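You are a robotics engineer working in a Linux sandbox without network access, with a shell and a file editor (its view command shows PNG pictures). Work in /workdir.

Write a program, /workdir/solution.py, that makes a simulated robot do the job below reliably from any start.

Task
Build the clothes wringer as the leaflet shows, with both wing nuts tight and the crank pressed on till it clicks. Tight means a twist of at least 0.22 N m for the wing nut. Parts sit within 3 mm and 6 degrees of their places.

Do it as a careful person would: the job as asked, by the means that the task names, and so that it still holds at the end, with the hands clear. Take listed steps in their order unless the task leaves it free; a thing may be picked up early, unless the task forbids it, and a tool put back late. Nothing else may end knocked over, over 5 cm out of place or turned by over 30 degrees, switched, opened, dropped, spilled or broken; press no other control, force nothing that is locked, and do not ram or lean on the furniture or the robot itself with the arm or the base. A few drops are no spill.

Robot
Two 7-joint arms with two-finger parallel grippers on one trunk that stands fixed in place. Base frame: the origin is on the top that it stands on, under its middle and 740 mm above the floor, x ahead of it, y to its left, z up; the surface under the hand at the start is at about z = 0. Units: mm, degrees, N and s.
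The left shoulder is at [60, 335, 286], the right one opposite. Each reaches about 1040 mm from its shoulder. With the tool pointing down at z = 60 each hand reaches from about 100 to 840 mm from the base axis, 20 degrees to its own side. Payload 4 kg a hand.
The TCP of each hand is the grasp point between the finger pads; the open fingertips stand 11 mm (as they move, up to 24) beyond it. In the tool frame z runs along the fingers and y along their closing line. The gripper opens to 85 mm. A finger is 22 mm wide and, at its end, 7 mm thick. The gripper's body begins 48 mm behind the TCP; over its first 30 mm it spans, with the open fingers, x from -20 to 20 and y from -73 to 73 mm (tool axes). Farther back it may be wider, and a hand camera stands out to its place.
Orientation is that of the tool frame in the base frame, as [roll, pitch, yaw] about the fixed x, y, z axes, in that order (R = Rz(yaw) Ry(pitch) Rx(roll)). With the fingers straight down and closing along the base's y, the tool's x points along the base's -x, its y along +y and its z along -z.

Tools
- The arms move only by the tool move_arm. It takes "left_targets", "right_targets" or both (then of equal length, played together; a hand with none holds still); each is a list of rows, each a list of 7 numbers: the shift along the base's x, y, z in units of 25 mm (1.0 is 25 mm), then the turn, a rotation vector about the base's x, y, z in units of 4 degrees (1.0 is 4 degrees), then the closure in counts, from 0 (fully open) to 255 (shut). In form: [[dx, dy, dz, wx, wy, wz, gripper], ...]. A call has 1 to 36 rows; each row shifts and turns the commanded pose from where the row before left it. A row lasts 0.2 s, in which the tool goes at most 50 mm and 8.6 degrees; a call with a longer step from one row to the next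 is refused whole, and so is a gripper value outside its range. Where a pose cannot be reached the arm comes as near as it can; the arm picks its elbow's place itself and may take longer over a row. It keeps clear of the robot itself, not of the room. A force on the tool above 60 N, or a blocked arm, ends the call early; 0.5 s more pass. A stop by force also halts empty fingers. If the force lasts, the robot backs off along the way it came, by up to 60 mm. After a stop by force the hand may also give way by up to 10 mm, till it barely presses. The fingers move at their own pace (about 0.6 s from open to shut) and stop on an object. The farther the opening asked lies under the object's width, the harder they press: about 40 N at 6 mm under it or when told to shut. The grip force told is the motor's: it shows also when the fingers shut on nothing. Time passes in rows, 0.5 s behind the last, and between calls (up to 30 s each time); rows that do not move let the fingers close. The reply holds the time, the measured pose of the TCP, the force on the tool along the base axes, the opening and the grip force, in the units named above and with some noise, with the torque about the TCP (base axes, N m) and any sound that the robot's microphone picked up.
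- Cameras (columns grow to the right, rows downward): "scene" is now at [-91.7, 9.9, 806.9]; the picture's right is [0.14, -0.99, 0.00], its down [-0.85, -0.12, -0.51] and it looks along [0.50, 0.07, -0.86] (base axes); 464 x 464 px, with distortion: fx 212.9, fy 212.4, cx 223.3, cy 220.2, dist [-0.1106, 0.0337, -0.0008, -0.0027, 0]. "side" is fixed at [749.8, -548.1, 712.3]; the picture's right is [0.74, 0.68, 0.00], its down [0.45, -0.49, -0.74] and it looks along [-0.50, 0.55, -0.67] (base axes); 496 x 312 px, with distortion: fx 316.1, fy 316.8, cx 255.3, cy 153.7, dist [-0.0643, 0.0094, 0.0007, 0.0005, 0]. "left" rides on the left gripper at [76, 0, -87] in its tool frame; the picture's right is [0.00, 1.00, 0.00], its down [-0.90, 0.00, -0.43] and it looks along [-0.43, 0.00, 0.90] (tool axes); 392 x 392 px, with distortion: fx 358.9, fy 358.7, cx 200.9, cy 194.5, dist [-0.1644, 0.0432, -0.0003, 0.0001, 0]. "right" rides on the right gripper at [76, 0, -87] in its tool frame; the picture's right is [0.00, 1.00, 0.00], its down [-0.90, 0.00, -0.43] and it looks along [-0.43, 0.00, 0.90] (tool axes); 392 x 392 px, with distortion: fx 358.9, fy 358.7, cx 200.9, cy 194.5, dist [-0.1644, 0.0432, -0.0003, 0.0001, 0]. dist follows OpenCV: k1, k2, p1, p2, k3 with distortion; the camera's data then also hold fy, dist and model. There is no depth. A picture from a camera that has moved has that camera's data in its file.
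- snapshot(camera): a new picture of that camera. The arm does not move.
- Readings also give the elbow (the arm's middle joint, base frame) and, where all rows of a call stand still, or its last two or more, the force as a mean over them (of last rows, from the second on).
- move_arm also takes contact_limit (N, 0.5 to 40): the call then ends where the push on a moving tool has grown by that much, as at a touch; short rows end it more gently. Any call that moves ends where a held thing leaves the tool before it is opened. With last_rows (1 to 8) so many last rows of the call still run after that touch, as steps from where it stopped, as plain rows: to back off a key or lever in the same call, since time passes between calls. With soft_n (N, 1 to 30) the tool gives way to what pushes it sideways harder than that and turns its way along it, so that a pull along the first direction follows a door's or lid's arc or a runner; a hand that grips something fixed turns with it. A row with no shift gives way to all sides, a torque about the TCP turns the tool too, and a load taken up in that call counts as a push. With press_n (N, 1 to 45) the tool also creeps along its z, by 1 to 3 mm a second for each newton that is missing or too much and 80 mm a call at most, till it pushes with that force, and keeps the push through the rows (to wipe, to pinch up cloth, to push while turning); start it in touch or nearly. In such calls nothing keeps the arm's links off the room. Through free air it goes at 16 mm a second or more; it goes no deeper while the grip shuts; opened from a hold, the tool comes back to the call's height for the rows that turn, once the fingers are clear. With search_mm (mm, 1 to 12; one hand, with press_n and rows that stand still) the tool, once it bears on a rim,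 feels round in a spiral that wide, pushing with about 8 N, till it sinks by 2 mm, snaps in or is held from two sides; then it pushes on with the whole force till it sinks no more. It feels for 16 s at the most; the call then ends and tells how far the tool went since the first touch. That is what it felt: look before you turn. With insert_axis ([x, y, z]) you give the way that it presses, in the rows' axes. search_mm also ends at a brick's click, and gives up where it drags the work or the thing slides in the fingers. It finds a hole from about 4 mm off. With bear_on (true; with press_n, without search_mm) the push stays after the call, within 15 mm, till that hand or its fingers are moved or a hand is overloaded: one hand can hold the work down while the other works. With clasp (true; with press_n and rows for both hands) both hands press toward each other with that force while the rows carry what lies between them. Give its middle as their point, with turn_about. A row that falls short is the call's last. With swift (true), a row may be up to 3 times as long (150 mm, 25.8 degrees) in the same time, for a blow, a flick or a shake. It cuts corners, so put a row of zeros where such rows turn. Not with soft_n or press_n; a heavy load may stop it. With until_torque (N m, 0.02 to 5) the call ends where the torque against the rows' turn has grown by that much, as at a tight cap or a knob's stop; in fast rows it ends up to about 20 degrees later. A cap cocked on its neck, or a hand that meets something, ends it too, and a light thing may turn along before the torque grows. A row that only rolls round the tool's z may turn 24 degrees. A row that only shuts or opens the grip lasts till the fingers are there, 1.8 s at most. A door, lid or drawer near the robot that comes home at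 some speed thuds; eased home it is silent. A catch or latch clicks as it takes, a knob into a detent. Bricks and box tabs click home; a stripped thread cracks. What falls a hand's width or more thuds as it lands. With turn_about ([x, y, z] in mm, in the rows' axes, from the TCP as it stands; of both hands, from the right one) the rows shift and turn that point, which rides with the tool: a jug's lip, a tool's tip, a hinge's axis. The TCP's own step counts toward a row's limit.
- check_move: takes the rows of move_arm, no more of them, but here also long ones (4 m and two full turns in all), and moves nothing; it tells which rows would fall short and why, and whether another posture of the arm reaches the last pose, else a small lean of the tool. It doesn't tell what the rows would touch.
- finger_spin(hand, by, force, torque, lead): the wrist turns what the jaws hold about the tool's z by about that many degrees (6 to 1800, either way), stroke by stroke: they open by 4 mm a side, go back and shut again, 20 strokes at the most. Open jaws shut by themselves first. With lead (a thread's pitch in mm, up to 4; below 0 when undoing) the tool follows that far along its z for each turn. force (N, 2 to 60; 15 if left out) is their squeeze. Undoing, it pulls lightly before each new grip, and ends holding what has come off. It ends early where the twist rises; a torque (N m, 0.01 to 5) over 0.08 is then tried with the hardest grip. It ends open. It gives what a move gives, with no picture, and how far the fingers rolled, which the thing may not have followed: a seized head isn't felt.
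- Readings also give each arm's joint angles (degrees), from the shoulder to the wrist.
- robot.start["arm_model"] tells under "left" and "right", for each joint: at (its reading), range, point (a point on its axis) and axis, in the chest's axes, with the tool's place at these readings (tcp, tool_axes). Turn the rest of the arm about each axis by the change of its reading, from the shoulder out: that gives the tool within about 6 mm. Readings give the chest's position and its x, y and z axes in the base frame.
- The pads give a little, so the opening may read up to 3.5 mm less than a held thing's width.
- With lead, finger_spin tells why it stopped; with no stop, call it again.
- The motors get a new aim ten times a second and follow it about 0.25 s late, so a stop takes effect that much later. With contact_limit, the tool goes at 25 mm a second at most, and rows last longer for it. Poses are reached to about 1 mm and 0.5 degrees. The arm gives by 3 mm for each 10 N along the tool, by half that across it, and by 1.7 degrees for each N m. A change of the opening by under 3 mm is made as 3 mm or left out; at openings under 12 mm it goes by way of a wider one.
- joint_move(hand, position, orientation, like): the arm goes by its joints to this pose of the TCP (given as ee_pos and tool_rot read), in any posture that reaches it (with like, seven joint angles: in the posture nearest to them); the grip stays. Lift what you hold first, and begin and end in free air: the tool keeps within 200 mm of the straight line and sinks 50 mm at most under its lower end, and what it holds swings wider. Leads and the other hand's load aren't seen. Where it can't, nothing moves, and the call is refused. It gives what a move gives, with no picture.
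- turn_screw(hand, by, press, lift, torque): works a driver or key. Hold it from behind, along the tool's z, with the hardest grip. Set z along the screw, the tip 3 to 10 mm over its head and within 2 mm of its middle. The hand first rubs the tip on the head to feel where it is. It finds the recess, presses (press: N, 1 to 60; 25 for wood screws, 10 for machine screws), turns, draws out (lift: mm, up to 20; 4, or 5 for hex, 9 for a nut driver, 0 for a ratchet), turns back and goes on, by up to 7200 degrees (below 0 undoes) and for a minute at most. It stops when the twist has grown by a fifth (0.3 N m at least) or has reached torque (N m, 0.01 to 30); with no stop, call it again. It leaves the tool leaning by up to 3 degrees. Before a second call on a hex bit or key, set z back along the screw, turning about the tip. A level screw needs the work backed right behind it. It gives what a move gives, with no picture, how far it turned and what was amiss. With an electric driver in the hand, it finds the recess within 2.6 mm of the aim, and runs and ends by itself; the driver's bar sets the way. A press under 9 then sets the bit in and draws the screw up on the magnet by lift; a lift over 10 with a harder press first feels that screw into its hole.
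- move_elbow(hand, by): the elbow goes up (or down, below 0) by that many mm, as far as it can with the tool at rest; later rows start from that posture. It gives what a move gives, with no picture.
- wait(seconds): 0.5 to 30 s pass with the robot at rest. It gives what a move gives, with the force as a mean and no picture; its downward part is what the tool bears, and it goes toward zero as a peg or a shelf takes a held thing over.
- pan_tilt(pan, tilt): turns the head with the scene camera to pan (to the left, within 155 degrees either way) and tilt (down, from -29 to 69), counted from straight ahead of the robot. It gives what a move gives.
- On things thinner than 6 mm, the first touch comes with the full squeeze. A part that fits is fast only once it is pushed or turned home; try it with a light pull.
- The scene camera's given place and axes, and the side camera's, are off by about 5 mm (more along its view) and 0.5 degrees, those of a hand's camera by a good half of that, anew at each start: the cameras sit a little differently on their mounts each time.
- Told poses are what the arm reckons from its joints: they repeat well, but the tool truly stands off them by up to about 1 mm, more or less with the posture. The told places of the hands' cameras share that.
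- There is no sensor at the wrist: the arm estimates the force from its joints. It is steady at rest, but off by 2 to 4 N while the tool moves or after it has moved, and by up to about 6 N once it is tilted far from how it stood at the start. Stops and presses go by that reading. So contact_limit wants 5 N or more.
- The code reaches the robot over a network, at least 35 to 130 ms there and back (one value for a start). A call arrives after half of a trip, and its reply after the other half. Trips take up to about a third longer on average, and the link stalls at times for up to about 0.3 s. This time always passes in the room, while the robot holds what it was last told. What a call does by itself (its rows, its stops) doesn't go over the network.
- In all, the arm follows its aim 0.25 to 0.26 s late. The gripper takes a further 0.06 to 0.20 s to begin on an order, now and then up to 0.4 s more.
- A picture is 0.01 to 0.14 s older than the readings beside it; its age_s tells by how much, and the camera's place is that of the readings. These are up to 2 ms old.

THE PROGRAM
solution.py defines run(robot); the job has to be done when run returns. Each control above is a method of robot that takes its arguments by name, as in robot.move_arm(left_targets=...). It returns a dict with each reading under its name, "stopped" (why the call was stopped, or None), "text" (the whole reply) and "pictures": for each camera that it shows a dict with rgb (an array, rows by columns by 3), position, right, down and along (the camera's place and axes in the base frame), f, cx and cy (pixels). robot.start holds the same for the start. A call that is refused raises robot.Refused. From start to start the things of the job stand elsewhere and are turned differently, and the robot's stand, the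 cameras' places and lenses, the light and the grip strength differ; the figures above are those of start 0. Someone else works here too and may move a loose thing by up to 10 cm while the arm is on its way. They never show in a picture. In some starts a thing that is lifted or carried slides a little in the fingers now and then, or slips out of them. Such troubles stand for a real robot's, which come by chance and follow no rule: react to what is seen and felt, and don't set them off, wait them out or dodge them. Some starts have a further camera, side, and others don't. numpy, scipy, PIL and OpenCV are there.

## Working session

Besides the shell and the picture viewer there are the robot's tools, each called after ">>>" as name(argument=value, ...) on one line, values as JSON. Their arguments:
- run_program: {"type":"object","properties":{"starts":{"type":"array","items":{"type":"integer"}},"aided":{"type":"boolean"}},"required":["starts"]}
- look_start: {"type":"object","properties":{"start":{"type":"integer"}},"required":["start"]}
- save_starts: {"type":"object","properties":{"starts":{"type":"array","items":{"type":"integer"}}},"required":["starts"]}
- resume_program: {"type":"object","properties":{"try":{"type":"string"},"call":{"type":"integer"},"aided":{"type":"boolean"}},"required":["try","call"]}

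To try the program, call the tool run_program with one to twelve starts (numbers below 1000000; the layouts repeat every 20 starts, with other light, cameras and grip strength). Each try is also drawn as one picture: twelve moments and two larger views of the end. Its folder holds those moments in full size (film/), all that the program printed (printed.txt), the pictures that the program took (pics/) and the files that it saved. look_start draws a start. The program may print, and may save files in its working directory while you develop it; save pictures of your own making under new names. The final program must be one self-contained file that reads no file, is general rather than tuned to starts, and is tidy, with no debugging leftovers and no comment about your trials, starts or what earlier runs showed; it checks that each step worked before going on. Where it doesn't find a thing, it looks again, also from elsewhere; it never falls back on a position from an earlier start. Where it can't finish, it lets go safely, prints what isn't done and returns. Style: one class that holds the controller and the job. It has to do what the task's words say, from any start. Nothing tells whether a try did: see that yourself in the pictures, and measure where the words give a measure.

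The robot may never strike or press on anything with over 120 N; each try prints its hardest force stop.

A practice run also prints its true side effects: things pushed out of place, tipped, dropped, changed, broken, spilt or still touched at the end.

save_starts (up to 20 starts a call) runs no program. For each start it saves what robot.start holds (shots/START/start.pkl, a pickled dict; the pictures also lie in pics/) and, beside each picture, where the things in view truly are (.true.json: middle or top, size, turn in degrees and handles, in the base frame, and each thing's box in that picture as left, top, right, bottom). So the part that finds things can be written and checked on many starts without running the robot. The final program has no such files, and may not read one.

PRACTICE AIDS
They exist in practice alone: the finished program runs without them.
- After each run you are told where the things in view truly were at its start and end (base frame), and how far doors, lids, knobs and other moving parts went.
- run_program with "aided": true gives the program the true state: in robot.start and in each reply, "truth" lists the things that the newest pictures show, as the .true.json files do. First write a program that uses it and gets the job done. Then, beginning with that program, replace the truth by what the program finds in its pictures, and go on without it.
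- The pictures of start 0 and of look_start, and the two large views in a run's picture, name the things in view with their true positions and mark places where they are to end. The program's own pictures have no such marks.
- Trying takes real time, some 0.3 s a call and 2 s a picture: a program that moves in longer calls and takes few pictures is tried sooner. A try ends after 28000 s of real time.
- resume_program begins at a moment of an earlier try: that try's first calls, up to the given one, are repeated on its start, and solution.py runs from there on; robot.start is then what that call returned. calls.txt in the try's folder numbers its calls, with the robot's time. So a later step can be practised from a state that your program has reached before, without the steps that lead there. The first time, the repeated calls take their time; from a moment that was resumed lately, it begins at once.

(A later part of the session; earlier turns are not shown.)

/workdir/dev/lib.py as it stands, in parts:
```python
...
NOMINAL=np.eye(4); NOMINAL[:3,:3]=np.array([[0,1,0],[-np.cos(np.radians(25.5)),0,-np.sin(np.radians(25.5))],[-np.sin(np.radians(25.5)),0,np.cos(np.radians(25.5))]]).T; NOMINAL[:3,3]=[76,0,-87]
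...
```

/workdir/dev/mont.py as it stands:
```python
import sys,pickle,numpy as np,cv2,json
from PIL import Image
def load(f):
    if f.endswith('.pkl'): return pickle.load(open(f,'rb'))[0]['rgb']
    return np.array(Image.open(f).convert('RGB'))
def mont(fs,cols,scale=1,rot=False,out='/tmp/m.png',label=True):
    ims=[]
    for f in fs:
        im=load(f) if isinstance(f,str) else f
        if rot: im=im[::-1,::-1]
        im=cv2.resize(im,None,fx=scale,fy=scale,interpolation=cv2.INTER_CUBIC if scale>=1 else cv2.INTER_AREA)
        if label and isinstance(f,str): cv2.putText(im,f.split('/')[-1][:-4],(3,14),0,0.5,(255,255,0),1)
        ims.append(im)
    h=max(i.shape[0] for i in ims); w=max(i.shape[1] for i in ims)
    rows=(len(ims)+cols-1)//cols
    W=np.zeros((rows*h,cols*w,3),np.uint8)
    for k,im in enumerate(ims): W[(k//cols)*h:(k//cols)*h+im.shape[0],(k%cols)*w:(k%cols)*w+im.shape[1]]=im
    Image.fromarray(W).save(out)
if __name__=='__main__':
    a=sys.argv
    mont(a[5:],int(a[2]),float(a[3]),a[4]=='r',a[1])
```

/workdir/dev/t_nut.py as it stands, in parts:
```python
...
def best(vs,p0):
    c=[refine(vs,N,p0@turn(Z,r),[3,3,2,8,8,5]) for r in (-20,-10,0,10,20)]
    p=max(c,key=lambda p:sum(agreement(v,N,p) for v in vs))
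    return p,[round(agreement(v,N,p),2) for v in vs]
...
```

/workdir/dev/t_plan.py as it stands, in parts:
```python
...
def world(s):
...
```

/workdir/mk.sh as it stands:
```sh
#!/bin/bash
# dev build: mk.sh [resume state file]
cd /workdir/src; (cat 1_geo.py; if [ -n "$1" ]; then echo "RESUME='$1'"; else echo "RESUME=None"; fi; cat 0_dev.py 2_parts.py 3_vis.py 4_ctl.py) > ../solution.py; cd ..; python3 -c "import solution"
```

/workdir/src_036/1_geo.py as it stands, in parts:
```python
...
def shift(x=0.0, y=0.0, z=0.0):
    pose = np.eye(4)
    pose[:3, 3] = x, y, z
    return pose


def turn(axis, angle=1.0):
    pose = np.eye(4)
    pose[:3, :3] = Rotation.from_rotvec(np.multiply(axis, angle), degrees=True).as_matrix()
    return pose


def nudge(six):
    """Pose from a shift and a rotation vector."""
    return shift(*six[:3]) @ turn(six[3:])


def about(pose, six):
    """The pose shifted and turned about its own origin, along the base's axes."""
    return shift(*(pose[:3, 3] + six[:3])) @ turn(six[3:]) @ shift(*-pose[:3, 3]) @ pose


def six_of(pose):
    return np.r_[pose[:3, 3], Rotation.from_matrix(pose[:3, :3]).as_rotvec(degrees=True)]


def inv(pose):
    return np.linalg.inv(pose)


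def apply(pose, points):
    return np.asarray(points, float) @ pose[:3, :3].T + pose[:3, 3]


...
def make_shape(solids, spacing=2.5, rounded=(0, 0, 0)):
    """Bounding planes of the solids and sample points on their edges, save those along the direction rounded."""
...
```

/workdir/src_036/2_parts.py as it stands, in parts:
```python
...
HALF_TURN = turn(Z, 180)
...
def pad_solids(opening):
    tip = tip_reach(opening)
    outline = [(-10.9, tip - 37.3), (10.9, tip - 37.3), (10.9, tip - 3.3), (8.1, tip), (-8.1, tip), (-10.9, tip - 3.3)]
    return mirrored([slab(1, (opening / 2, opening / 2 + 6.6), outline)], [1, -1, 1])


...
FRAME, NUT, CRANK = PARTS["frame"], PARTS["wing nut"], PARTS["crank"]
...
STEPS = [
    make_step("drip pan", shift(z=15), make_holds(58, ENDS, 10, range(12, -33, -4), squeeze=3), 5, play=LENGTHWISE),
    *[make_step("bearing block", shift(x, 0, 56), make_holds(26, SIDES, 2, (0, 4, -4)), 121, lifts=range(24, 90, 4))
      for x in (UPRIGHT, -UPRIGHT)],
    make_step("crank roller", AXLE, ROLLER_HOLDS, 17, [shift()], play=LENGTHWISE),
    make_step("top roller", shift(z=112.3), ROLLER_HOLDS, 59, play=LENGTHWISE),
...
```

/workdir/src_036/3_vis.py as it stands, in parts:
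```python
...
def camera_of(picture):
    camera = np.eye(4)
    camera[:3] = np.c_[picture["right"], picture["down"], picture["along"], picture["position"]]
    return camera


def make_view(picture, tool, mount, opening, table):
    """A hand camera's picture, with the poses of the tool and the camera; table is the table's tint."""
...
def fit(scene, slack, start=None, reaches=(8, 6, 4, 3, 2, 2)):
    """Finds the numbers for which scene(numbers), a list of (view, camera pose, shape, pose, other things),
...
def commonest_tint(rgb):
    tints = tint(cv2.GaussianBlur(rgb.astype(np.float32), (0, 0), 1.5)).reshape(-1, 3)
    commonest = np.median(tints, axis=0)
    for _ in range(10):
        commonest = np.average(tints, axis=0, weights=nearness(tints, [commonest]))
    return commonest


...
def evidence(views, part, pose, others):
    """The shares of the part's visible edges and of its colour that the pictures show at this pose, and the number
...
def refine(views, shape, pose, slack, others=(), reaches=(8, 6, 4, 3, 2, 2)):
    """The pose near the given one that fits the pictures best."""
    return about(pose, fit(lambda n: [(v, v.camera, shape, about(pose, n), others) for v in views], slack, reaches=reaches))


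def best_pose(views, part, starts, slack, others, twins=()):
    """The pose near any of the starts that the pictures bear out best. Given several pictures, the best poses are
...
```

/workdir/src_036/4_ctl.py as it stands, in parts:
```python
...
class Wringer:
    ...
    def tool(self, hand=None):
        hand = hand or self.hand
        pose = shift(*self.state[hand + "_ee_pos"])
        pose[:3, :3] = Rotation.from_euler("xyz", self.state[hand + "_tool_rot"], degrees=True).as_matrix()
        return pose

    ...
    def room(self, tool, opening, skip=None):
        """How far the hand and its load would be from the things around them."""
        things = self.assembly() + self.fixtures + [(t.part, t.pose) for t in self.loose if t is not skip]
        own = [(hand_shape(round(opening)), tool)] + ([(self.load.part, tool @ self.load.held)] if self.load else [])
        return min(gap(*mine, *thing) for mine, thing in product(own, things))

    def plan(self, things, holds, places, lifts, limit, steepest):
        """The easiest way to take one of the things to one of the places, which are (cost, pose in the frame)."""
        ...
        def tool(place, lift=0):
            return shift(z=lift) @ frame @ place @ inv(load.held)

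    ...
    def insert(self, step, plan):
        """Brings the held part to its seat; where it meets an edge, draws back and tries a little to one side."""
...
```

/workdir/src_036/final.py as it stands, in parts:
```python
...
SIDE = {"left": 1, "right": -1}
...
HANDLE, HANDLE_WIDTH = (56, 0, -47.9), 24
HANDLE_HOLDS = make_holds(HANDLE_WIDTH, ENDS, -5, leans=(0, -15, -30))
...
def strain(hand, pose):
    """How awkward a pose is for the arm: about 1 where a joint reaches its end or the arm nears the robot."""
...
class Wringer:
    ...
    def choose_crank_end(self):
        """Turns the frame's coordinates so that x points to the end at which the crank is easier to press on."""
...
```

```bash
cd /workdir; tail -n 130 runs/036_start307/calls.txt | awk '{printf "%s:%s:%s  ", $1,$2,$4} END{print ""}'; ls runs/036_start307/pics | tail -50 | grep png | tr '\n' ' '; ls runs/036_start307/film; cat runs/036_start307/pics/$(ls runs/036_start307/pics | grep json | tail -1)
```

```text
933:1901.0:move_arm  934:1901.9:move_arm  935:1903.2:move_arm  936:1905.0:move_arm  937:1907.3:move_arm  938:1908.9:move_arm  939:1910.0:move_arm  940:1912.0:move_arm  941:1913.1:move_arm  942:1914.3:move_arm  943:1918.9:move_arm  944:1919.7:move_elbow  945:1920.7:move_arm  946:1920.7:snapshot  947:1922.7:move_arm  948:1923.5:move_elbow  949:1924.5:move_arm  950:1924.5:snapshot  951:1926.7:move_arm  952:1927.5:move_elbow  953:1928.5:move_arm  954:1928.5:snapshot  955:1929.7:move_arm  956:1933.2:move_arm  957:1934.0:move_elbow  958:1935.0:move_arm  959:1936.5:move_arm  960:1937.4:move_elbow  961:1938.3:move_arm  962:1938.4:snapshot  963:1940.3:move_arm  964:1941.3:move_elbow  965:1942.2:move_arm  966:1942.3:snapshot  967:1948.7:move_arm  968:1951.2:move_arm  969:1952.1:move_elbow  970:1953.0:move_arm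  971:1958.0:move_arm  972:1958.9:move_elbow  973:1960.2:move_arm  974:1960.3:snapshot  975:1961.8:move_arm  976:1963.9:move_arm  977:1964.7:move_elbow  978:1965.7:move_arm  979:1965.8:snapshot  980:1968.7:move_arm  981:1968.7:snapshot  982:1980.2:move_arm  983:1981.5:move_arm  984:1984.3:move_arm  985:1985.2:move_elbow  986:1985.9:move_arm  987:1987.0:move_elbow  988:1987.7:move_arm  989:1988.6:move_elbow  990:1991.1:move_arm  991:1993.9:move_arm  992:1995.6:move_arm  993:1997.0:move_arm  994:1998.1:move_arm  995:1999.0:move_arm  996:2000.4:move_arm  997:2002.3:move_arm  998:2004.6:move_arm  999:2006.2:move_arm  1000:2007.0:move_arm  1001:2010.0:move_arm  1002:2010.8:move_elbow  1003:2012.1:move_arm  1004:2012.2:snapshot  1005:2013.7:move_arm  1006:2015.8:move_arm  1007:2016.7:move_elbow  1008:2017.6:move_arm  1009:2017.7:snapshot  1010:2020.6:move_arm  1011:2020.6:snapshot  1012:2031.5:move_arm  1013:2032.9:move_arm  1014:2038.4:move_arm  1015:2039.6:move_elbow  1016:2041.8:move_arm  1017:2043.2:move_arm  1018:2045.0:move_arm  1019:2046.5:move_arm  1020:2048.1:move_arm  1021:2049.4:move_arm  1022:2054.7:move_arm  1023:2058.3:move_elbow  1024:2065.0:joint_move  1025:2065.9:move_arm  1026:2066.0:snapshot  1027:2068.0:move_arm  1028:2068.8:move_elbow  1029:2069.7:move_arm  1030:2069.8:snapshot  1031:2071.8:move_arm  1032:2074.3:move_elbow  1033:2075.3:move_arm  1034:2075.4:snapshot  1035:2076.6:move_arm  1036:2079.9:move_arm  1037:2080.8:move_elbow  1038:2081.7:move_arm  1039:2083.2:move_arm  1040:2084.1:move_elbow  1041:2085.0:move_arm  1042:2085.1:snapshot  1043:2087.0:move_arm  1044:2087.9:move_elbow  1045:2088.8:move_arm  1046:2088.9:snapshot  1047:2093.0:move_arm  1048:2095.2:move_arm  1049:2096.0:move_elbow  1050:2096.9:move_arm  1051:2101.9:move_arm  1052:2102.8:move_elbow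  1053:2104.1:move_arm  1054:2104.2:snapshot  1055:2106.8:move_arm  1056:2106.8:snapshot  1057:2109.3:move_arm  1058:2109.3:snapshot  1059:2120.5:move_arm  1060:2125.4:move_arm  1061:2126.2:move_elbow  1062:2127.2:move_arm  
758_right.png 828_right.png 833_right.png 838_right.png 840_right.png 844_right.png 847_right.png 855_right.png 859_right.png 864_right.png 880_right.png 882_right.png 887_right.png 907_right.png 909_right.png 915_right.png 931_right.png 933_right.png 938_right.png 954_right.png 956_right.png 961_right.png 978_right.png 980_right.png 985_right.png 00_0s.png
01_45s.png
02_83s.png
03_210s.png
04_340s.png
05_477s.png
06_743s.png
07_980s.png
08_1213s.png
09_1499s.png
10_1750s.png
11_2127s.png
{"position": [349.4, 257.2, 259.7], "right": [0.9992, 0.0081, 0.0377], "down": [-0.0083, -0.9097, 0.4152], "along": [0.0377, -0.4152, -0.9089], "f": 358.9, "cx": 200.9, "cy": 194.5, "fy": 358.7, "dist": [-0.1644, 0.0432, -0.0003, 0.0001, 0], "model": "radial", "age_s": 0.042}
```

```bash
cd /workdir; cat dev/lib.py | head -30; ls runs/036_start316/pics | grep png | sort -n | tail -5; ls runs/036_start316/pics | grep png | sort -n | head -20 | tr '\n' ' '; grep -c snapshot runs/036_start316/calls.txt; ls runs/036_start316/pics | grep -c png
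```

```text
import sys,pickle,json,glob,os,time
sys.path.insert(0,'/workdir/dev')
from mont import mont
import re
_src=''.join(open(f'/workdir/src/{f}').read() for f in ('1_geo.py','0_dev.py','2_parts.py','3_vis.py'))
exec(_src)
def log(*a): print(*a)
SETS=['/workdir/runs/006_start3','/workdir/runs/006_start16']+[f'/workdir/runs/007_start{s}' for s in (12,25,49,77,104,131)]
NOMINAL=np.eye(4); NOMINAL[:3,:3]=np.array([[0,1,0],[-np.cos(np.radians(25.5)),0,-np.sin(np.radians(25.5))],[-np.sin(np.radians(25.5)),0,np.cos(np.radians(25.5))]]).T; NOMINAL[:3,3]=[76,0,-87]
CAL=pickle.load(open('/workdir/dev/cal.pkl','rb'))
TABLE={D+h[:4]:tint(np.median(np.vstack([pickle.load(open(f'{D}/{h}_s{i}.pkl','rb'))[0]['rgb'].reshape(-1,3) for i in (0,1)]),0)) for D in SETS for h in SIDE}
def V(f,cal=None):
    p,o=pickle.load(open(f,'rb'))[:2]
    tool=camera_of(p)@inv(NOMINAL)
    v=make_view(p,tool,NOMINAL if cal is None else NOMINAL@nudge(cal[3:9]),85,TABLE.get(f.rsplit('/',1)[0]+f.rsplit('/',1)[1][:4],np.array([.22,-.33,4.8]))); v.name=f; v.truth=o.get('truth'); return v
def L(D,h,n,cal=True): return V(f'{D}/{h}_{n}.pkl' if os.path.exists(f'{D}/{h}_{n}.pkl') else f'{D}/{n}.pkl',CAL[D,h] if cal else None)
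def O(f):
    """a view saved by overlay"""
    d=pickle.load(open(f,'rb')) if isinstance(f,str) else f
    v=make_view(dict(rgb=d['rgb'],f=d['focal'][0],fy=d['focal'][1],cx=d['centre'][0],cy=d['centre'][1],dist=d['dist']),d['tool'],inv(d['tool'])@d['camera'],d.get('opening',85),d.get('table',np.array([.22,-.33,4.8]))); v.poses=d['poses']; v.name=f; return v
def truth(d,name=None): return [t for t in json.load(open(d+'/truth.json')) if name in (None,t['name'])]
def draw(view,items,scale=3,crop=None,raw=False,gain=1.0):
    im=cv2.resize((view.rgb*gain).clip(0,255).astype(np.uint8),None,fx=scale,fy=scale,interpolation=cv2.INTER_CUBIC)
    allp=[]
    for it in items:
        _,px,nn=seen_edges(view,*it)
        allp.append(px)
        if not raw:
            for q in px: cv2.circle(im,tuple(int(round(x)) for x in (q+0.5)*scale-0.5),1,(0,255,255),-1)
    if crop:
1825_right.png
1827_right.png
1843_right.png
1845_right.png
1847_right.png
000_left.png 000_right.png 000_scene.png 000_side.png 011_left.png 016_left.png 025_right.png 030_right.png 035_right.png 040_right.png 045_right.png 050_right.png 060_left.png 065_left.png 070_left.png 073_left.png 075_left.png 077_left.png 087_right.png 091_right.png 324
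328
```

```bash
cd /workdir; cat > dev/t_hang2.py <<'E'
import sys; A=sys.argv[1:]; sys.path.insert(0,'/workdir/dev')
exec(open('/workdir/dev/lib.py').read())
from PIL import Image
FINE=(5,4,3,2,2)
E={l.split(':')[0]:[list(map(float,r.split())) for r in l.split(':')[1].split(';')] for l in open('dev/e036.txt')}
def pic(f):
    d=json.load(open(f[:-3]+'json')); d['rgb']=np.array(Image.open(f).convert('RGB')); return d
s=A[0]; D=f'runs/036_start{s}/pics/'
fs=sorted([f for f in glob.glob(D+'*.png') if not f.split('/')[-1].startswith('000')],key=lambda f:int(f.split('/')[-1].split('_')[0]))
hand=fs[-1].split('_')[-1][:-4]; own=[f for f in fs if hand in f]
table=commonest_tint(pic(own[0])['rgb'])
e=E[s]; F=shift(e[0][0],e[0][1],0)@turn(Z,e[0][2])
if apply(inv(F),e[-1][:3])[0]<0: F=F@HALF_TURN
def view(f,m=NOMINAL):
    p=pic(f); return make_view(p,camera_of(p)@inv(NOMINAL),m,85,table)
cal=[view(f) for f in fs[5:11] if hand in f]; pads=make_shape(pad_solids(85.2)); bare=[SimpleNamespace(**{**vars(v),'blockers':[]}) for v in cal]
un=lambda n:(NOMINAL@nudge(n[3:]),about(F,[*n[:2],0,0,0,n[2]]))
sc=lambda n:[(v,v.tool@un(n)[0],FRAME,un(n)[1],()) for v in cal]+[(v,v.tool@un(n)[0],pads,v.tool,()) for v in bare]
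M,F0=un(fit(sc,[6,6,3,2,2.5,3.5,.2,.2,.2],reaches=(20,16,12,8,6,4,3,2,2)))
step=STEPS[-1]; built=[(t.part,t.seat) for t in STEPS[:-1]]
seat=apply(F,step.seat[:3,3]+[20,0,-20]); out=[]
for f in own[-int(A[1]):]:
    v=view(f,M); l=apply(inv(v.camera),seat); out.append((f,v,abs(l[:2]).max()<25 and l[2]<330))
i=0
while i<len(out)-2:
    if all(o[2] for o in out[i:i+3]):
        vs=[o[1] for o in out[i:i+3]]; others=[(p,F0@q) for p,q in built]
        F0=refine(vs,FRAME,F0,[2,2,.5,.03,.03,1],others); others=[(FRAME,F0)]+[(p,F0@q) for p,q in built]
        p=best_pose(vs,CRANK,np.array([F0@step.seat@turn(X,a) for a in (-56,-16,-8,0,8,16,56)]),step.play,others)
        print(s,out[i][0].split('/')[-1],six_of(inv(F0@step.seat)@p),evidence(vs,CRANK,p,others),six_of(inv(F)@F0)[[0,1,5]],flush=True); i+=3
    else: i+=1
E
export OMP_NUM_THREADS=1; (python3 dev/t_hang2.py 316 75 > /tmp/a.txt 2>&1; python3 dev/t_hang2.py 304 30 >> /tmp/a.txt 2>&1) & (for s in 319 305 307; do python3 dev/t_hang2.py $s 36; done > /tmp/b.txt 2>&1); wait; cat /tmp/a.txt /tmp/b.txt
```

```text
316 1394_right.png [-3.34 -0.74  1.43 49.9  -0.62  0.22] [  0.81   0.91 794.  ] [ 1.51  2.04 -0.31]
316 1422_right.png [-0.62 -0.93  0.22 -4.03 -0.74 -1.27] [  0.83   0.93 738.  ] [ 1.14  2.16 -0.44]
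316 1446_right.png [-0.21 -0.92  0.61  6.01 -0.56  0.73] [  0.81   0.93 663.  ] [ 1.1   2.05 -0.46]
316 1469_right.png [ 0.15 -1.06  0.8   5.81 -0.61 -0.11] [  0.83   0.93 664.  ] [ 1.01  2.13 -0.43]
316 1492_right.png [ 0.2  -1.81  0.9  -7.35 -0.58  0.11] [  0.85   0.93 675.  ] [ 0.96  2.31 -0.43]
316 1550_right.png [ 0.33 -0.5   1.28  6.22 -0.17  0.37] [  0.81   0.91 711.  ] [ 1.17  1.68 -0.37]
316 1570_right.png [ 0.34 -0.71  0.51  6.57 -0.44 -0.81] [  0.82   0.92 720.  ] [ 1.09  1.67 -0.38]
316 1590_right.png [ -0.06  -0.49  -0.1  -14.7   -0.71  -0.75] [  0.8    0.92 744.  ] [ 1.14  1.54 -0.33]
316 1612_right.png [-0.66 -0.15  0.09  7.92 -0.7  -0.15] [  0.8    0.93 719.  ] [ 1.37  1.55 -0.32]
316 1632_right.png [-0.37 -0.94  0.41  6.27 -0.52 -0.37] [  0.81   0.92 724.  ] [ 1.31  1.43 -0.32]
316 1686_right.png [ 0.61 -0.91  0.6  -6.05  0.15 -0.13] [  0.79   0.91 726.  ] [ 0.75  1.86 -0.48]
316 1707_right.png [ 0.13 -1.   -0.52  5.77 -0.32  0.91] [  0.77   0.92 729.  ] [ 0.83  1.51 -0.41]
316 1727_right.png [ 0.37 -1.2  -1.24  6.05 -0.17  0.14] [  0.77   0.93 729.  ] [ 0.68  1.6  -0.47]
316 1747_right.png [  0.44  -0.41  -0.97 -14.45  -0.2   -0.38] [  0.76   0.91 689.  ] [ 0.77  1.6  -0.41]
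316 1768_right.png [ 0.46 -0.43 -0.85  7.11  0.05  0.94] [  0.76   0.92 722.  ] [ 0.96  1.75 -0.46]
316 1823_right.png [-0.6  -0.77 -1.24  5.56 -0.7   0.7 ] [  0.82   0.93 674.  ] [ 1.32  1.63 -0.6 ]
316 1843_right.png [-0.48 -0.71 -1.33  5.51 -0.64  0.32] [  0.84   0.93 653.  ] [ 1.3   1.9  -0.64]
304 1008_right.png [-3.16 -0.06 -0.74 51.53 -0.95  0.6 ] [  0.79   0.92 839.  ] [ 1.06 -0.14 -0.44]
304 1037_right.png [-1.11  0.63 -0.58 -5.09 -0.97 -1.13] [  0.82   0.93 737.  ] [ 1.39  0.3  -0.51]
304 1060_right.png [-0.74 -0.44 -0.63  8.55 -1.34  0.24] [  0.77   0.93 692.  ] [ 1.26  0.4  -0.52]
304 1084_right.png [-0.42 -0.89 -0.29  7.95 -1.07 -0.26] [  0.8    0.92 683.  ] [ 1.48  0.42 -0.61]
304 1107_right.png [ -0.46   0.26   0.47 -12.07  -0.65  -0.47] [  0.8    0.94 699.  ] [ 1.54  0.21 -0.55]
304 1166_right.png [-0.16 -0.2   0.31  8.49 -0.63  0.47] [  0.8    0.93 704.  ] [ 1.33 -0.32 -0.37]
304 1186_right.png [ 0.26 -1.19  0.8  -3.12 -0.13  0.87] [  0.79   0.93 712.  ] [ 1.3  -0.11 -0.41]
319 1026_right.png [-3.23 -1.03  0.77 51.47 -0.75  0.24] [  0.85   0.93 790.  ] [0.28 0.65 0.16]
319 1054_right.png [-1.88 -0.32  0.32 -4.9  -0.78 -0.98] [  0.82   0.92 689.  ] [0.38 0.79 0.15]
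319 1078_right.png [-1.11 -0.45  0.8   6.32 -0.45  0.86] [  0.82   0.92 660.  ] [0.39 0.19 0.34]
319 1101_right.png [-0.57 -0.8   0.96  6.27 -0.47  0.14] [  0.82   0.92 660.  ] [0.51 0.76 0.1 ]
319 1124_right.png [ -0.23  -0.75   0.88 -15.03  -0.08   0.59] [  0.79   0.92 730.  ] [0.12 0.95 0.12]
319 1183_right.png [-0.34 -0.27  1.24  7.24 -0.29  0.59] [  0.83   0.91 707.  ] [0.71 0.29 0.23]
319 1207_right.png [ 0.02 -0.44  0.65 -2.95 -0.   -0.77] [  0.78   0.92 711.  ] [-0.    0.4   0.25]
305 952_right.png [-3.05 -0.45  0.99 55.75 -0.1  -1.04] [  0.84   0.95 827.  ] [0.64 0.3  1.06]
305 980_right.png [-2.52 -0.1   0.28 -2.02 -0.22 -0.2 ] [  0.71   0.93 647.  ] [ 1.09 -0.64  0.6 ]
305 1010_right.png [ 0.14  0.55  0.81  8.68 -0.02  0.78] [  0.73   0.93 707.  ] [ 0.73 -0.54  0.44]
305 1039_right.png [-0.2  -0.12  1.    8.16 -0.42 -0.45] [  0.76   0.93 706.  ] [ 0.95 -0.61  0.5 ]
305 1069_right.png [  0.03   0.5    1.79 -12.99   0.1    1.2 ] [  0.69   0.93 635.  ] [ 1.17 -0.44  0.6 ]
305 1131_right.png [-0.18 -0.31  1.    8.64 -0.55  0.11] [  0.81   0.94 700.  ] [ 1.09 -0.87  0.95]
305 1154_right.png [ 0.26 -0.53  1.44 -2.3   0.14 -0.68] [  0.75   0.94 666.  ] [ 1.14 -0.97  1.09]
307 864_right.png [-3.67 -0.13 -1.48 50.26 -0.72  0.41] [  0.57   0.71 769.  ] [-0.67  2.08  0.03]
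307 887_right.png [-0.8   0.11  1.2  -8.75 -0.3   1.1 ] [  0.55   0.83 711.  ] [-1.13  1.17  0.33]
307 915_right.png [-0.83 -0.31 -0.45 -8.6  -0.23  1.39] [  0.62   0.88 707.  ] [-1.03  1.44  0.26]
307 938_right.png [-0.69 -0.34 -0.35  6.09 -0.17  0.11] [  0.71   0.91 658.  ] [-0.81  1.72  0.13]
307 961_right.png [-0.6  -0.81  0.58  4.81 -0.15  0.92] [  0.62   0.92 666.  ] [-0.99  1.68  0.15]
```

```bash
cd /workdir; for s in 200 201 202 203 205 206 208 209 210 212 213 217; do echo "== $s"; grep -h "^plan crank [0-9]" runs/035_start$s/log.txt | tail -1 | cut -c1-150; grep -h "^SEATED crank roller" runs/035_start$s/log.txt | tail -1 | cut -c20-80; grep -h "^SEATED crank 3 True" runs/035_start$s/log.txt | head -3 | cut -c15-140;  done; grep -h "snap" runs/035_start201/log.txt | grep heard | cut -c1-250
```

```text
== 200
plan crank 0.4 left 0.07 (np.float64(0.060725734337413684), 0) 0 lean [-4.53 6.78 0. ] [-43.89 3.13 0. ] w 9 0 86
 3 True 1.3 [-1.15 0.66 -0.09 -2.42 0.26 -0.16] [0.84 0.92] T
 True 3.1 [-2.81 -0.68 -1.22 46.14 0.26 -1.01] [0.82 0.92] TRUE [546.0, 106.0, 56.0] y86.0 t90 d[1.01 -16.1 -5.75]
 True 0.3 [0.16 0.05 -0.19 0.72 0.31 -0.42] [0.84 0.93] TRUE [548.0, 90.0, 49.0] y88.0 t90 d[1.7 -25.16 -23.36]
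== 201
plan crank 2.05 left 0.04 (np.float64(1.49069505467606), 0) 0 lean [-6.13 6.83 0. ] [-6.64 33.35 0. ] w 9 0 11
 3 True 1.1 [0.24 1.06 0.23 -0.31 -0. 0.24] [0.84 0.92] TRUE 
 True 3.2 [-3.12 0.41 0.72 56.06 0.1 -0.72] [0.75 0.92] TRUE [379.0, -21.0, 59.0] y11.0 t90 d[0.13 -14.39 -4.36]
 True 1.4 [-0.9 -1. 0.3 5.94 -0.71 1.59] [0.72 0.92] TRUE [362.0, -27.0, 49.0] y11.0 t90 d[-0.66 -23.06 -21.71]
 True 1.0 [-0.74 -0.54 -0.38 7.36 -0.41 -0.17] [0.72 0.92] TRUE [361.0, -27.0, 49.0] y11.0 t90 d[-0.27 -24.86 -20.26]
== 202
plan crank 0.59 right 0.05 (np.float64(0.10767491811546627), 0) 0 lean [-4.27 4.69 0. ] [7.83 -37.18 0. ] w 9 -2 -168
 3 True 0.2 [-0.03 0.17 -0.15 2.23 -0.32 0.21] [0.85 0.9 ] TR
 True 3.1 [-2.91 -1.02 0.05 47.96 -1.32 0.92] [0.83 0.93] TRUE [343.0, 230.0, 57.0] y-168.0 t90 d[-0.75 -14.95 -6.83]
 True 1.2 [-0.83 -0.85 0.15 0.5 -0.63 -1.04] [0.81 0.94] TRUE [361.0, 236.0, 49.0] y164.0 t90 d[-7.61 -5. -23.54]
== 203
plan crank 0.82 right 0.05 (np.float64(0.10767491811546627), 0) 0 lean [-4.4 7.47 0. ] [-5. -37.67 0. ] w 9 -3 172
 3 True 1.3 [-1.18 0.31 -0.41 2.67 -0.03 0.02] [0.85 0.92] TR
 True 3.4 [-3.24 -0.75 0.79 52.56 0.3 -0.9 ] [0.87 0.92] TRUE [346.0, 203.0, 58.0] y173.0 t90 d[0.88 -14.33 -6.52]
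 True 2.6 [-2.19 -1.03 1.04 6.2 -0.55 0.38] [0.83 0.89] TRUE [362.0, 202.0, 49.0] y172.0 t90 d[0.01 -21.18 -22.44]
 True 2.0 [-1.52 -1.18 0.38 6.53 -0.58 -0.28] [0.82 0.91] TRUE [363.0, 203.0, 49.0] y172.0 t90 d[0.83 -21.93 -21.61]
== 205
plan crank 1.99 right 0.06 (np.float64(0.761909625939619), 0) 0 lean [-4.26 6.06 0. ] [1.23 33.98 -0. ] w 9 -2 -2
 3 True 0.6 [0.31 0.4 -0.39 -0.64 0.01 -0.23] [0.86 0.87] TRU
 True 3.6 [-3.34 -0.61 1.06 56.29 0.04 -1.4 ] [0.82 0.95] TRUE [362.0, -43.0, 59.0] y-2.0 t90 d[-0.46 -14.73 -4.74]
 True 2.1 [-0.65 -0.52 1.89 7.65 -0.25 -0.2 ] [0.81 0.95] TRUE [344.0, -45.0, 49.0] y-3.0 t90 d[-1.49 -23.11 -22.69]
 True 2.0 [-0.32 -0.78 1.77 7.91 -0.18 -0.51] [0.82 0.95] TRUE [344.0, -46.0, 49.0] y-3.0 t90 d[-0.42 -23.22 -22.48]
== 206
plan crank 1.31 right 0.04 (np.float64(0.7619096259396623), 0) 0 lean [-3.3 6.29 0. ] [-2.67 33.89 0. ] w 9 0 5
 3 True 1.0 [-0.42 0.86 0.24 -0.32 0.26 0.02] [0.86 0.92] TRU
 True 3.6 [-3.18 -0.44 1.66 53.17 -0.03 -1.04] [0.85 0.95] TRUE [358.0, -107.0, 58.0] y4.0 t90 d[0.28 -15.59 -6.46]
 True 2.0 [-1.83 -0.37 0.64 6.56 -0.11 -0.86] [0.81 0.94] TRUE [341.0, -109.0, 49.0] y4.0 t90 d[-0.49 -24.15 -21.61]
 True 2.2 [-1.55 -0.49 1.49 6.09 -0.05 -0.33] [0.81 0.95] TRUE [341.0, -110.0, 49.0] y4.0 t90 d[-0.15 -24.08 -22.53]
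== 208
plan crank 2.15 right 0.02 (np.float64(0.7619096259396405), 0) 0 lean [-3.79 4.81 0. ] [4.54 -33.7 0. ] w 9 0 -172
 3 True 0.7 [0.4 0.32 -0.48 2.28 0.13 -0.01] [0.87 0.93] TRUE
 True 3.6 [-3.53 -0.16 0.59 55.22 0.07 -0.9 ] [0.82 0.91] TRUE [291.0, 152.0, 59.0] y-172.0 t90 d[0.48 -15.18 -2.96]
 True 1.5 [-1.03 -0.99 0.43 0.04 -0.37 -0.4 ] [0.84 0.92] TRUE [310.0, 157.0, 49.0] y-10.0 t90 d[75.31 12.17 -24.44]
== 209
plan crank 1.47 right 0.04 (np.float64(0.7619096259396405), 0) 0 lean [-5.22 4.92 0. ] [-5.7 33.52 0. ] w 9 5 10
 3 True 0.6 [0.18 0.24 -0.48 0.52 0.16 0.06] [0.86 0.9 ] TRUE
 True 3.9 [-3.27 -0.22 2.2 54.29 0.09 -1.17] [0.79 0.93] TRUE [364.0, -215.0, 59.0] y9.0 t90 d[1.21 -15.03 -6.47]
 True 4.9 [-2.69 -3.86 1.22 6.97 -0.7 -0.81] [0.78 0.93] TRUE [343.0, -220.0, 49.0] y8.0 t90 d[0.19 -23.28 -22.28]
 True 4.6 [-1.23 -4.04 1.72 8.24 -0.42 -1.21] [0.76 0.93] TRUE [343.0, -221.0, 49.0] y8.0 t90 d[-0.2 -23.38 -22.35]
== 210
plan crank 1.36 right 0.05 (np.float64(0.7619096259396405), 0) 0 lean [-4.56 4.5 0. ] [-0.53 34. 0. ] w 9 1 1
 3 True 0.4 [-0.18 0.31 0.08 0.76 0.21 0.2 ] [0.87 0.9 ] TRUE
 True 2.0 [-1.74 -0.45 0.8 54.76 -0.35 -0.11] [0.78 0.93] TRUE [345.0, -168.0, 59.0] y0.0 t90 d[0.91 -13.83 -5.52]
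 True 6.6 [-0.23 -6.56 1.04 8.28 -0.32 -1.07] [0.75 0.92] TRUE [322.0, -169.0, 49.0] y-1.0 t90 d[0.1 -23.67 -21.65]
 True 7.3 [-0.81 -7.23 0.56 10.25 -0.72 -0.98] [0.75 0.93] TRUE [322.0, -169.0, 49.0] y-1.0 t90 d[0.15 -23.37 -20.51]
== 212
plan crank 0.34 left 0.03 (np.float64(0.06072573433741282), 0) 0 lean [-3.32 6.76 0. ] [-42.8 -10.19 0. ] w 9 0 103
 3 True 0.3 [-0.26 0.22 0.07 -1.76 0.04 0.37] [0.87 0.92] TRU
 True 3.0 [-2.87 -0.82 -0.56 46.34 -0.76 0.68] [0.81 0.92] TRUE [576.0, 173.0, 56.0] y103.0 t90 d[-0.25 -15.81 -6.9 ]
 True 1.0 [-0.01 -0.84 0.44 1.32 -0.04 -0.77] [0.82 0.91] TRUE [583.0, 156.0, 49.0] y103.0 t90 d[0.27 -24.54 -23.7 ]
== 213
plan crank 0.82 right 0.05 (np.float64(0.21571328380207266), 0) 0 lean [-4.77 7.06 0. ] [6.64 37.41 -0. ] w 9 -2 -10
 3 True 1.0 [-0.76 0.48 -0.49 -0.38 0.03 -0.06] [0.89 0.93] T
 True 3.6 [-3.34 -0.87 0.86 49.13 -1.09 0.89] [0.82 0.93] TRUE [386.0, -56.0, 57.0] y-10.0 t90 d[-0.4 -16.94 -5.66]
 True 1.9 [-1.27 -0.67 1.21 3.26 -0.14 -0.45] [0.77 0.92] TRUE [369.0, -55.0, 49.0] y-10.0 t90 d[-0.22 -24.93 -23.53]
== 217
plan crank 0.54 right 0.03 (np.float64(0.10767491811546627), 0) 0 lean [-4.16 5.29 0. ] [3.39 -37.85 0. ] w 9 0 -175
 3 True 0.8 [-0.25 0.75 -0.01 2.29 0.05 0.03] [0.84 0.93] TRU
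 True 3.7 [-3.46 -0.65 1.14 52.05 0.29 -0.66] [0.8 0.89] TRUE [335.0, 117.0, 58.0] y-175.0 t90 d[0.29 -15.91 -5.02]
 True 1.8 [-1.02 -1.05 0.98 1.43 -0.42 -0.24] [0.78 0.9 ] TRUE [353.0, 121.0, 50.0] y176.0 t90 d[-3.29 -18.39 -22.98]
#988 t2112/3115 5 l [389.4 -3.2 75.9] [-178.9 -33.3 -168.5] F [6.37 -17.41 -4.61] T [0.2 0.06 -0.18] o 9.0 37.8 j [25 54 -11 77 -15 74 143] ['heard: snap']
```

```bash
cd /workdir; cat dev/t_plan.py; ls shots | tr '\n' ' '
```

```text
import sys,glob,json,time
src=open('/workdir/solution.py').read(); exec(src)
OUT=[]
def log(*a): OUT.append(a)
def world(s):
    T={}
    for f in glob.glob(f'/workdir/shots/{s}/**/*.true.json',recursive=True):
        d=json.load(open(f)); d=d if isinstance(d,list) else d.get('things',d)
        for t in d: T[t['name'],tuple(t['centre'])]=t
    w=Wringer.__new__(Wringer); w.hand='left'; w.load=None; w.built=[]; w.loose=[]; w.shunned=[]; w.fixtures=list(ROBOT); w.berths={}; w.laid=[]
    for t in T.values():
        n=t['name'].replace('wringer ','')
        if n=='frame': w.frames={h:true_pose(t) for h in SIDE}
        elif n=='leaflet': w.fixtures.append((LEAFLET,shift(t['centre'][0]-96,t['centre'][1])))
        elif n in PARTS: w.loose.append(make_thing(n,true_pose(t))); w.berths[n]=shift(*true_pose(t)[:2,3],4)@turn(Z,heading(true_pose(t)[:3,0]))
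    return w
def chain(w,st,thing):
    """plans till it can be fitted"""
    out=[]; w.laid=[]
    for k in range(4):
        p=w.plan_step(st,[thing])
        if p: out.append(f"{p.hand[0]}{p.cost:.1f}"); w.hand=p.hand; break
        p=w.plan_laying_out(thing)
        if not p: out.append('NONE'); break
        P=w.frames['left']@p.place
        out.append(f"[{p.hand[0]}{p.cost:.1f} w{p.hold.width} {norm(lean_of(thing.pose@p.hold.tool)):.0f}>{norm(lean_of(P@p.hold.tool)):.0f} up{P[2,2]:.1f}]")
        w.loose=[t for t in w.loose if t is not thing]; w.laid.append(shift(*-p.place[:3,3])@p.place)
        if P[2,2]>0.4 and st.name!='crank': P=level(P); P=shift(z=(182 if st.part is NUT else 4)-apply(P,st.part.corners)[:,2].min())@P
        thing=make_thing(st.name,righted(st.name,P)); w.loose.append(thing)
    w.loose=[t for t in w.loose if t is not thing]
    return ''.join(out)
if __name__=='__main__':
  mode=sys.argv[1]
  for s in map(int,sys.argv[2:]):
    w=world(s); rng=np.random.default_rng(s)
    t0=time.time(); w.choose_crank_end(); line=[]
    for st in STEPS:
        thing=[t for t in w.loose if t.name==st.name][0]
        if st.part is NUT and abs(thing.pose[2,2])<.7: thing.pose=thing.pose@turn(Z,18)
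        if mode=='odd':
            w.forget(thing); F=w.frames['left']
            for _ in range(200):
                k=rng.integers(len(st.part.rests)); u=rng.random()
                P=shift(*(u*thing.pose[:2,3]+(1-u)*F[:2,3]+rng.normal(0,50,2)))@turn(Z,rng.uniform(0,360))@st.part.rests[k].pose
                P=shift(z=11.5 if gap(st.part,P,*w.assembly()[0])<0 else 0)@P
                if all(gap(st.part,P,*o)>-0.5 for o in w.assembly()+w.fixtures+[(t.part,t.pose) for t in w.loose]) and abs(apply(inv(F),P[:3,3])[1])>30: break
            thing=make_thing(st.name,P); w.loose.append(thing); tag=f"{k}@{apply(inv(F),P[:3,3])[:2].round().astype(int)}"
        else: tag=''
        line.append(f"{st.name[:5]}{tag} "+chain(w,st,thing)); w.built.append((st.part,st.seat))
    print(s,' | '.join(line),f'{time.time()-t0:.0f}s',flush=True)
0 1 10 11 12 13 14 15 16 17 18 19 2 3 4 5 6 7 8 9 
```

```bash
cd /workdir; cat > dev/t_roll.py <<'E'
import sys; A=sys.argv[1:]
exec(open('/workdir/dev/t_plan.py').read().split("if __name__")[0])
st=STEPS[-1]
for s in map(int,A):
    w=world(s); w.loose=[t for t in w.loose if t.part is CRANK]; w.built=[(t.part,t.seat) for t in STEPS[:-1]]
    # the truth's yaw is about the crank's own axes; use the rest nearest to it
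    row=[]
    for roll in (58.5,56,52,47.5,36.5):
        st.turns=[turn(X,roll),turn(X,-roll)]; best=[]
        F=w.frames
        for w.frames in (F,{h:f@HALF_TURN for h,f in F.items()}):
            p=w.plan(w.loose,st.holds,[(0,st.seat@t) for t in st.turns],st.lifts,9,55)
            best.append((p.cost,p.hand[0],round(w.room(w.frames['left']@p.place@p.hold.tool,12,w.loose[0]),1)) if p else (9,'-',0))
        w.frames=F; row.append('%s: %.1f%s r%s'%(roll,*min(best)))
    print(s,' | '.join(row),flush=True)
E
export OMP_NUM_THREADS=1; python3 dev/t_roll.py 0 1 2 3 4 5 6 7 8 9 > /tmp/a.txt & python3 dev/t_roll.py 10 11 12 13 14 15 16 17 18 19 > /tmp/b.txt; wait; cat /tmp/a.txt /tmp/b.txt
```

```text
Traceback (most recent call last):
  File "/workdir/dev/t_roll.py", line 5, in <module>
    w=world(s); w.loose=[t for t in w.loose if t.part is CRANK]; w.built=[(t.part,t.seat) for t in STEPS[:-1]]
  File "<string>", line 13, in world
NameError: name 'true_pose' is not defined
Traceback (most recent call last):
  File "/workdir/dev/t_roll.py", line 5, in <module>
    w=world(s); w.loose=[t for t in w.loose if t.part is CRANK]; w.built=[(t.part,t.seat) for t in STEPS[:-1]]
  File "<string>", line 13, in world
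NameError: name 'true_pose' is not defined
```

```bash
cd /workdir; ./mk.sh; export OMP_NUM_THREADS=1; python3 dev/t_roll.py 0 1 2 3 4 5 6 7 8 9 > /tmp/a.txt & python3 dev/t_roll.py 10 11 12 13 14 15 16 17 18 19 > /tmp/b.txt; wait; cat /tmp/a.txt /tmp/b.txt; cp src_036/final.py solution.py
```

```text
0 58.5: 2.9l r0.2 | 56: 0.9l r2.7 | 52: 0.3l r6.7 | 47.5: 0.3l r7.7 | 36.5: 0.4l r7.8
1 58.5: 3.2l r0.2 | 56: 1.2l r2.7 | 52: 9.0- r0 | 47.5: 9.0- r0 | 36.5: 9.0- r0
2 58.5: 3.0r r0.2 | 56: 1.1r r2.7 | 52: 0.6r r6.7 | 47.5: 0.9r r7.7 | 36.5: 7.3r r7.8
3 58.5: 3.1r r0.2 | 56: 1.2r r2.7 | 52: 0.8r r6.7 | 47.5: 1.7r r7.7 | 36.5: 9.0- r0
4 58.5: 3.1l r0.2 | 56: 1.2l r2.7 | 52: 0.7l r6.7 | 47.5: 1.0r r7.7 | 36.5: 9.0- r0
5 58.5: 3.2r r0.2 | 56: 1.2r r2.7 | 52: 9.0- r0 | 47.5: 9.0- r0 | 36.5: 9.0- r0
6 58.5: 3.2r r0.2 | 56: 1.3r r2.7 | 52: 5.8r r6.7 | 47.5: 9.0- r0 | 36.5: 9.0- r0
7 58.5: 3.1r r0.2 | 56: 1.1r r2.7 | 52: 0.6r r6.7 | 47.5: 1.1r r7.7 | 36.5: 9.0- r0
8 58.5: 3.4r r0.2 | 56: 1.4r r2.7 | 52: 5.0r r6.7 | 47.5: 9.0- r0 | 36.5: 9.0- r0
9 58.5: 3.2l r0.2 | 56: 1.6r r2.7 | 52: 9.0- r0 | 47.5: 9.0- r0 | 36.5: 9.0- r0
10 58.5: 3.5r r0.2 | 56: 1.6r r2.7 | 52: 3.2r r0.5 | 47.5: 9.0- r0 | 36.5: 9.0- r0
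11 58.5: 3.3r r0.2 | 56: 1.4r r2.7 | 52: 1.2r r6.7 | 47.5: 3.4r r7.7 | 36.5: 9.0- r0
12 58.5: 2.9l r0.2 | 56: 0.9l r2.7 | 52: 0.3l r6.7 | 47.5: 0.3l r7.7 | 36.5: 0.4l r7.8
13 58.5: 3.2r r0.2 | 56: 1.2r r2.7 | 52: 0.7r r6.0 | 47.5: 1.6r r7.7 | 36.5: 9.0- r0
14 58.5: 3.0r r0.2 | 56: 1.1r r2.7 | 52: 0.4r r6.7 | 47.5: 0.5r r7.7 | 36.5: 1.0r r7.8
15 58.5: 3.0r r0.2 | 56: 1.0r r2.7 | 52: 0.5r r6.7 | 47.5: 0.6r r7.7 | 36.5: 3.3r r7.8
16 58.5: 3.1r r0.2 | 56: 1.1r r2.7 | 52: 0.5r r6.7 | 47.5: 0.6r r7.7 | 36.5: 4.2r r7.8
17 58.5: 3.1r r0.2 | 56: 1.1r r2.7 | 52: 0.6r r6.7 | 47.5: 0.8l r7.7 | 36.5: 2.2l r1.9
18 58.5: 3.0r r0.2 | 56: 1.1r r2.7 | 52: 0.5r r6.7 | 47.5: 0.8r r7.7 | 36.5: 5.9r r7.8
19 58.5: 3.0r r0.2 | 56: 1.0r r2.7 | 52: 0.4r r6.7 | 47.5: 0.4r r7.7 | 36.5: 0.7r r7.8
```

```bash
cd /workdir; ./mk.sh; cat > dev/t_hang3.py <<'E'
import sys; A=sys.argv[1:]
exec(open('/workdir/dev/t_plan.py').read().split("if __name__")[0])
st=STEPS[-1]
for s in map(int,A):
    w=world(s); w.choose_crank_end(); w.loose=[]; w.built=[(t.part,t.seat) for t in STEPS[:-1]]
    seat=w.frames['left']@st.seat; print(s,seat[:3,3].round())
    for rolled in ((50,5) if s==7 else (50,)):
      for hand in SIDE:
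        ways=[[shift(*apply(seat@turn(X,a),HANDLE)-seat[:3,3])@seat@h.tool for a in (rolled,-3.5)] for h in HANDLE_HOLDS]
        print('  ',rolled,hand,' | '.join('%.2f/%.2f r%.0f'%(max(strain(hand,t) for t in way),strain(hand,shift(z=290-way[0][2,3])@way[0]),min(w.room(t,36) for t in way)) for way in ways))
E
python3 dev/t_hang3.py 7 1 5 8 9 10 0 16 11; cp src_036/final.py solution.py
```

```text
7 [360. 156.  73.]
   50 left 0.09/0.01 r-17 | 0.02/0.01 r-25 | 0.01/0.03 r-37 | 0.15/0.07 r18 | 0.34/0.03 r18 | 0.53/0.02 r15
   50 right 0.37/0.71 r-17 | 0.20/0.31 r-25 | 0.14/0.17 r-37 | 0.18/0.49 r18 | 0.68/10.00 r18 | 10.00/10.00 r15
   5 left 0.04/0.01 r-17 | 0.01/0.01 r-25 | 0.00/0.03 r-38 | 0.10/0.06 r18 | 0.14/0.03 r18 | 0.18/0.02 r15
   5 right 0.37/0.85 r-17 | 0.20/0.34 r-25 | 0.13/0.17 r-38 | 0.18/0.66 r18 | 0.68/10.00 r18 | 10.00/10.00 r15
1 [351.   6.  73.]
   50 left 0.25/0.31 r-17 | 0.20/0.19 r-25 | 0.17/0.13 r-37 | 0.02/0.10 r18 | 0.08/0.41 r18 | 0.34/10.00 r15
   50 right 0.01/0.04 r-17 | 0.01/0.08 r-25 | 0.04/0.22 r-37 | 0.07/0.10 r18 | 0.05/0.05 r18 | 0.04/0.03 r15
5 [345. -10.  73.]
   50 left 0.17/0.26 r-17 | 0.13/0.14 r-25 | 0.09/0.08 r-37 | 0.02/0.12 r18 | 0.08/0.40 r18 | 0.30/2.29 r15
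   50 right 0.01/0.02 r-17 | 0.01/0.07 r-25 | 0.03/0.25 r-37 | 0.13/0.12 r18 | 0.10/0.07 r18 | 0.15/0.04 r15
8 [ 349. -131.   73.]
   50 left 0.42/0.87 r-17 | 0.28/0.38 r-25 | 0.23/0.22 r-37 | 0.16/0.61 r18 | 0.67/10.00 r18 | 10.00/10.00 r15
   50 right 0.03/0.01 r-17 | 0.01/0.02 r-25 | 0.00/0.03 r-37 | 0.06/0.04 r18 | 0.06/0.02 r18 | 0.05/0.01 r15
9 [ 341. -186.   73.]
   50 left 0.67/10.00 r-17 | 0.38/0.57 r-25 | 0.30/0.31 r-37 | 0.35/10.00 r18 | 10.00/10.00 r18 | 10.00/10.00 r15
   50 right 0.07/0.01 r-17 | 0.04/0.01 r-25 | 0.01/0.01 r-37 | 0.08/0.02 r18 | 0.07/0.01 r18 | 0.04/0.01 r15
10 [ 326. -134.   73.]
   50 left 0.36/0.76 r-17 | 0.23/0.33 r-25 | 0.18/0.18 r-37 | 0.14/0.53 r18 | 0.55/10.00 r18 | 10.00/10.00 r15
   50 right 0.07/0.01 r-17 | 0.02/0.01 r-25 | 0.01/0.03 r-37 | 0.12/0.05 r18 | 0.21/0.02 r18 | 0.26/0.01 r15
0 [513.  92.  73.]
   50 left 0.28/0.46 r-17 | 0.21/0.25 r-25 | 0.18/0.18 r-37 | 0.06/0.23 r18 | 0.29/1.27 r18 | 10.00/10.00 r15
   50 right 0.68/10.00 r-17 | 0.27/0.75 r-25 | 0.12/0.29 r-37 | 0.61/10.00 r18 | 10.00/10.00 r18 | 10.00/10.00 r15
16 [370.  64.  73.]
   50 left 0.02/0.01 r-17 | 0.01/0.02 r-25 | 0.01/0.06 r-37 | 0.08/0.08 r18 | 0.08/0.04 r18 | 0.12/0.02 r15
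   50 right 0.27/0.40 r-17 | 0.20/0.24 r-25 | 0.16/0.16 r-37 | 0.05/0.16 r18 | 0.20/0.74 r18 | 0.81/10.00 r15
11 [336.  78.  73.]
   50 left 0.04/0.01 r-17 | 0.01/0.01 r-25 | 0.01/0.05 r-37 | 0.14/0.10 r18 | 0.26/0.05 r18 | 10.00/0.03 r15
   50 right 0.27/0.38 r-17 | 0.20/0.23 r-25 | 0.16/0.16 r-37 | 0.04/0.14 r18 | 0.17/0.63 r18 | 0.69/10.00 r15
```

```bash
cd /workdir; ls runs/036_start307/pics | grep png | sort -n | tail -30 | tr '\n' ' '; for f in $(ls runs/036_start307/pics | grep json | sort -n | tail -27); do python3 -c "
import json;d=json.load(open('runs/036_start307/pics/$f'));print('$f',d['position'],d['along'])"; done; cd runs/036_start307/pics; python3 ../../../dev/mont.py /tmp/m.png 3 1 n $(ls | grep png | sort -n | tail -14 | head -6)
```

```text
909_right.png 915_right.png 931_right.png 933_right.png 938_right.png 954_right.png 956_right.png 961_right.png 978_right.png 980_right.png 985_right.png 1007_right.png 1011_right.png 1015_right.png 1023_left.png 1027_left.png 1036_right.png 1041_right.png 1043_right.png 1066_right.png 1071_right.png 1073_right.png 1089_right.png 1093_right.png 1097_right.png 1105_left.png 1109_left.png 1117_right.png 1119_right.png 1121_right.png 933_right.json [473.6, 180.8, 323.8] [-0.4101, -0.0463, -0.9108]
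938_right.json [349.9, 256.6, 259.9] [0.0359, -0.4123, -0.9104]
954_right.json [358.9, 169.5, 349.0] [-0.0083, -0.0048, -1.0]
956_right.json [473.5, 181.3, 324.4] [-0.4087, -0.0456, -0.9115]
961_right.json [349.7, 255.9, 260.0] [0.0365, -0.4079, -0.9123]
978_right.json [358.5, 168.9, 349.5] [-0.0075, -0.0073, -1.0]
980_right.json [473.4, 180.0, 324.6] [-0.4108, -0.0425, -0.9107]
985_right.json [349.4, 257.2, 259.7] [0.0377, -0.4152, -0.9089]
1007_right.json [330.9, -400.2, 440.6] [-0.0044, -0.007, -1.0]
1011_right.json [332.2, -199.9, 440.4] [-0.0063, -0.0097, -0.9999]
1015_right.json [330.5, 0.2, 441.7] [0.0, -0.0058, -1.0]
1023_left.json [329.9, 399.5, 438.4] [-0.0004, 0.0109, -1.0]
1027_left.json [330.8, 200.1, 438.9] [-0.0031, 0.0054, -1.0]
1036_right.json [358.0, 169.0, 349.4] [-0.0051, -0.0048, -1.0]
1041_right.json [232.7, 96.4, 387.9] [0.3527, 0.1983, -0.9145]
1043_right.json [298.9, 269.4, 325.1] [0.2025, -0.3545, -0.9129]
1066_right.json [357.7, 169.7, 348.7] [-0.0039, -0.0052, -1.0]
1071_right.json [232.7, 96.5, 389.1] [0.3492, 0.197, -0.9161]
1073_right.json [298.6, 269.4, 323.7] [0.2046, -0.3588, -0.9107]
1089_right.json [250.4, -459.3, 440.3] [0.0019, -0.0118, -0.9999]
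1093_right.json [251.0, -259.9, 441.4] [-0.0028, -0.0061, -1.0]
1097_right.json [250.8, -60.1, 441.1] [-0.0024, -0.0086, -1.0]
1105_left.json [251.1, 461.2, 439.4] [-0.0006, 0.003, -1.0]
1109_left.json [250.8, 258.9, 439.3] [-0.0007, 0.0118, -0.9999]
1117_right.json [357.9, 169.0, 348.8] [-0.0067, -0.0077, -1.0]
1119_right.json [274.7, 51.1, 389.0] [0.2376, 0.3249, -0.9154]
1121_right.json [262.7, 236.1, 324.2] [0.3322, -0.2407, -0.912]
```

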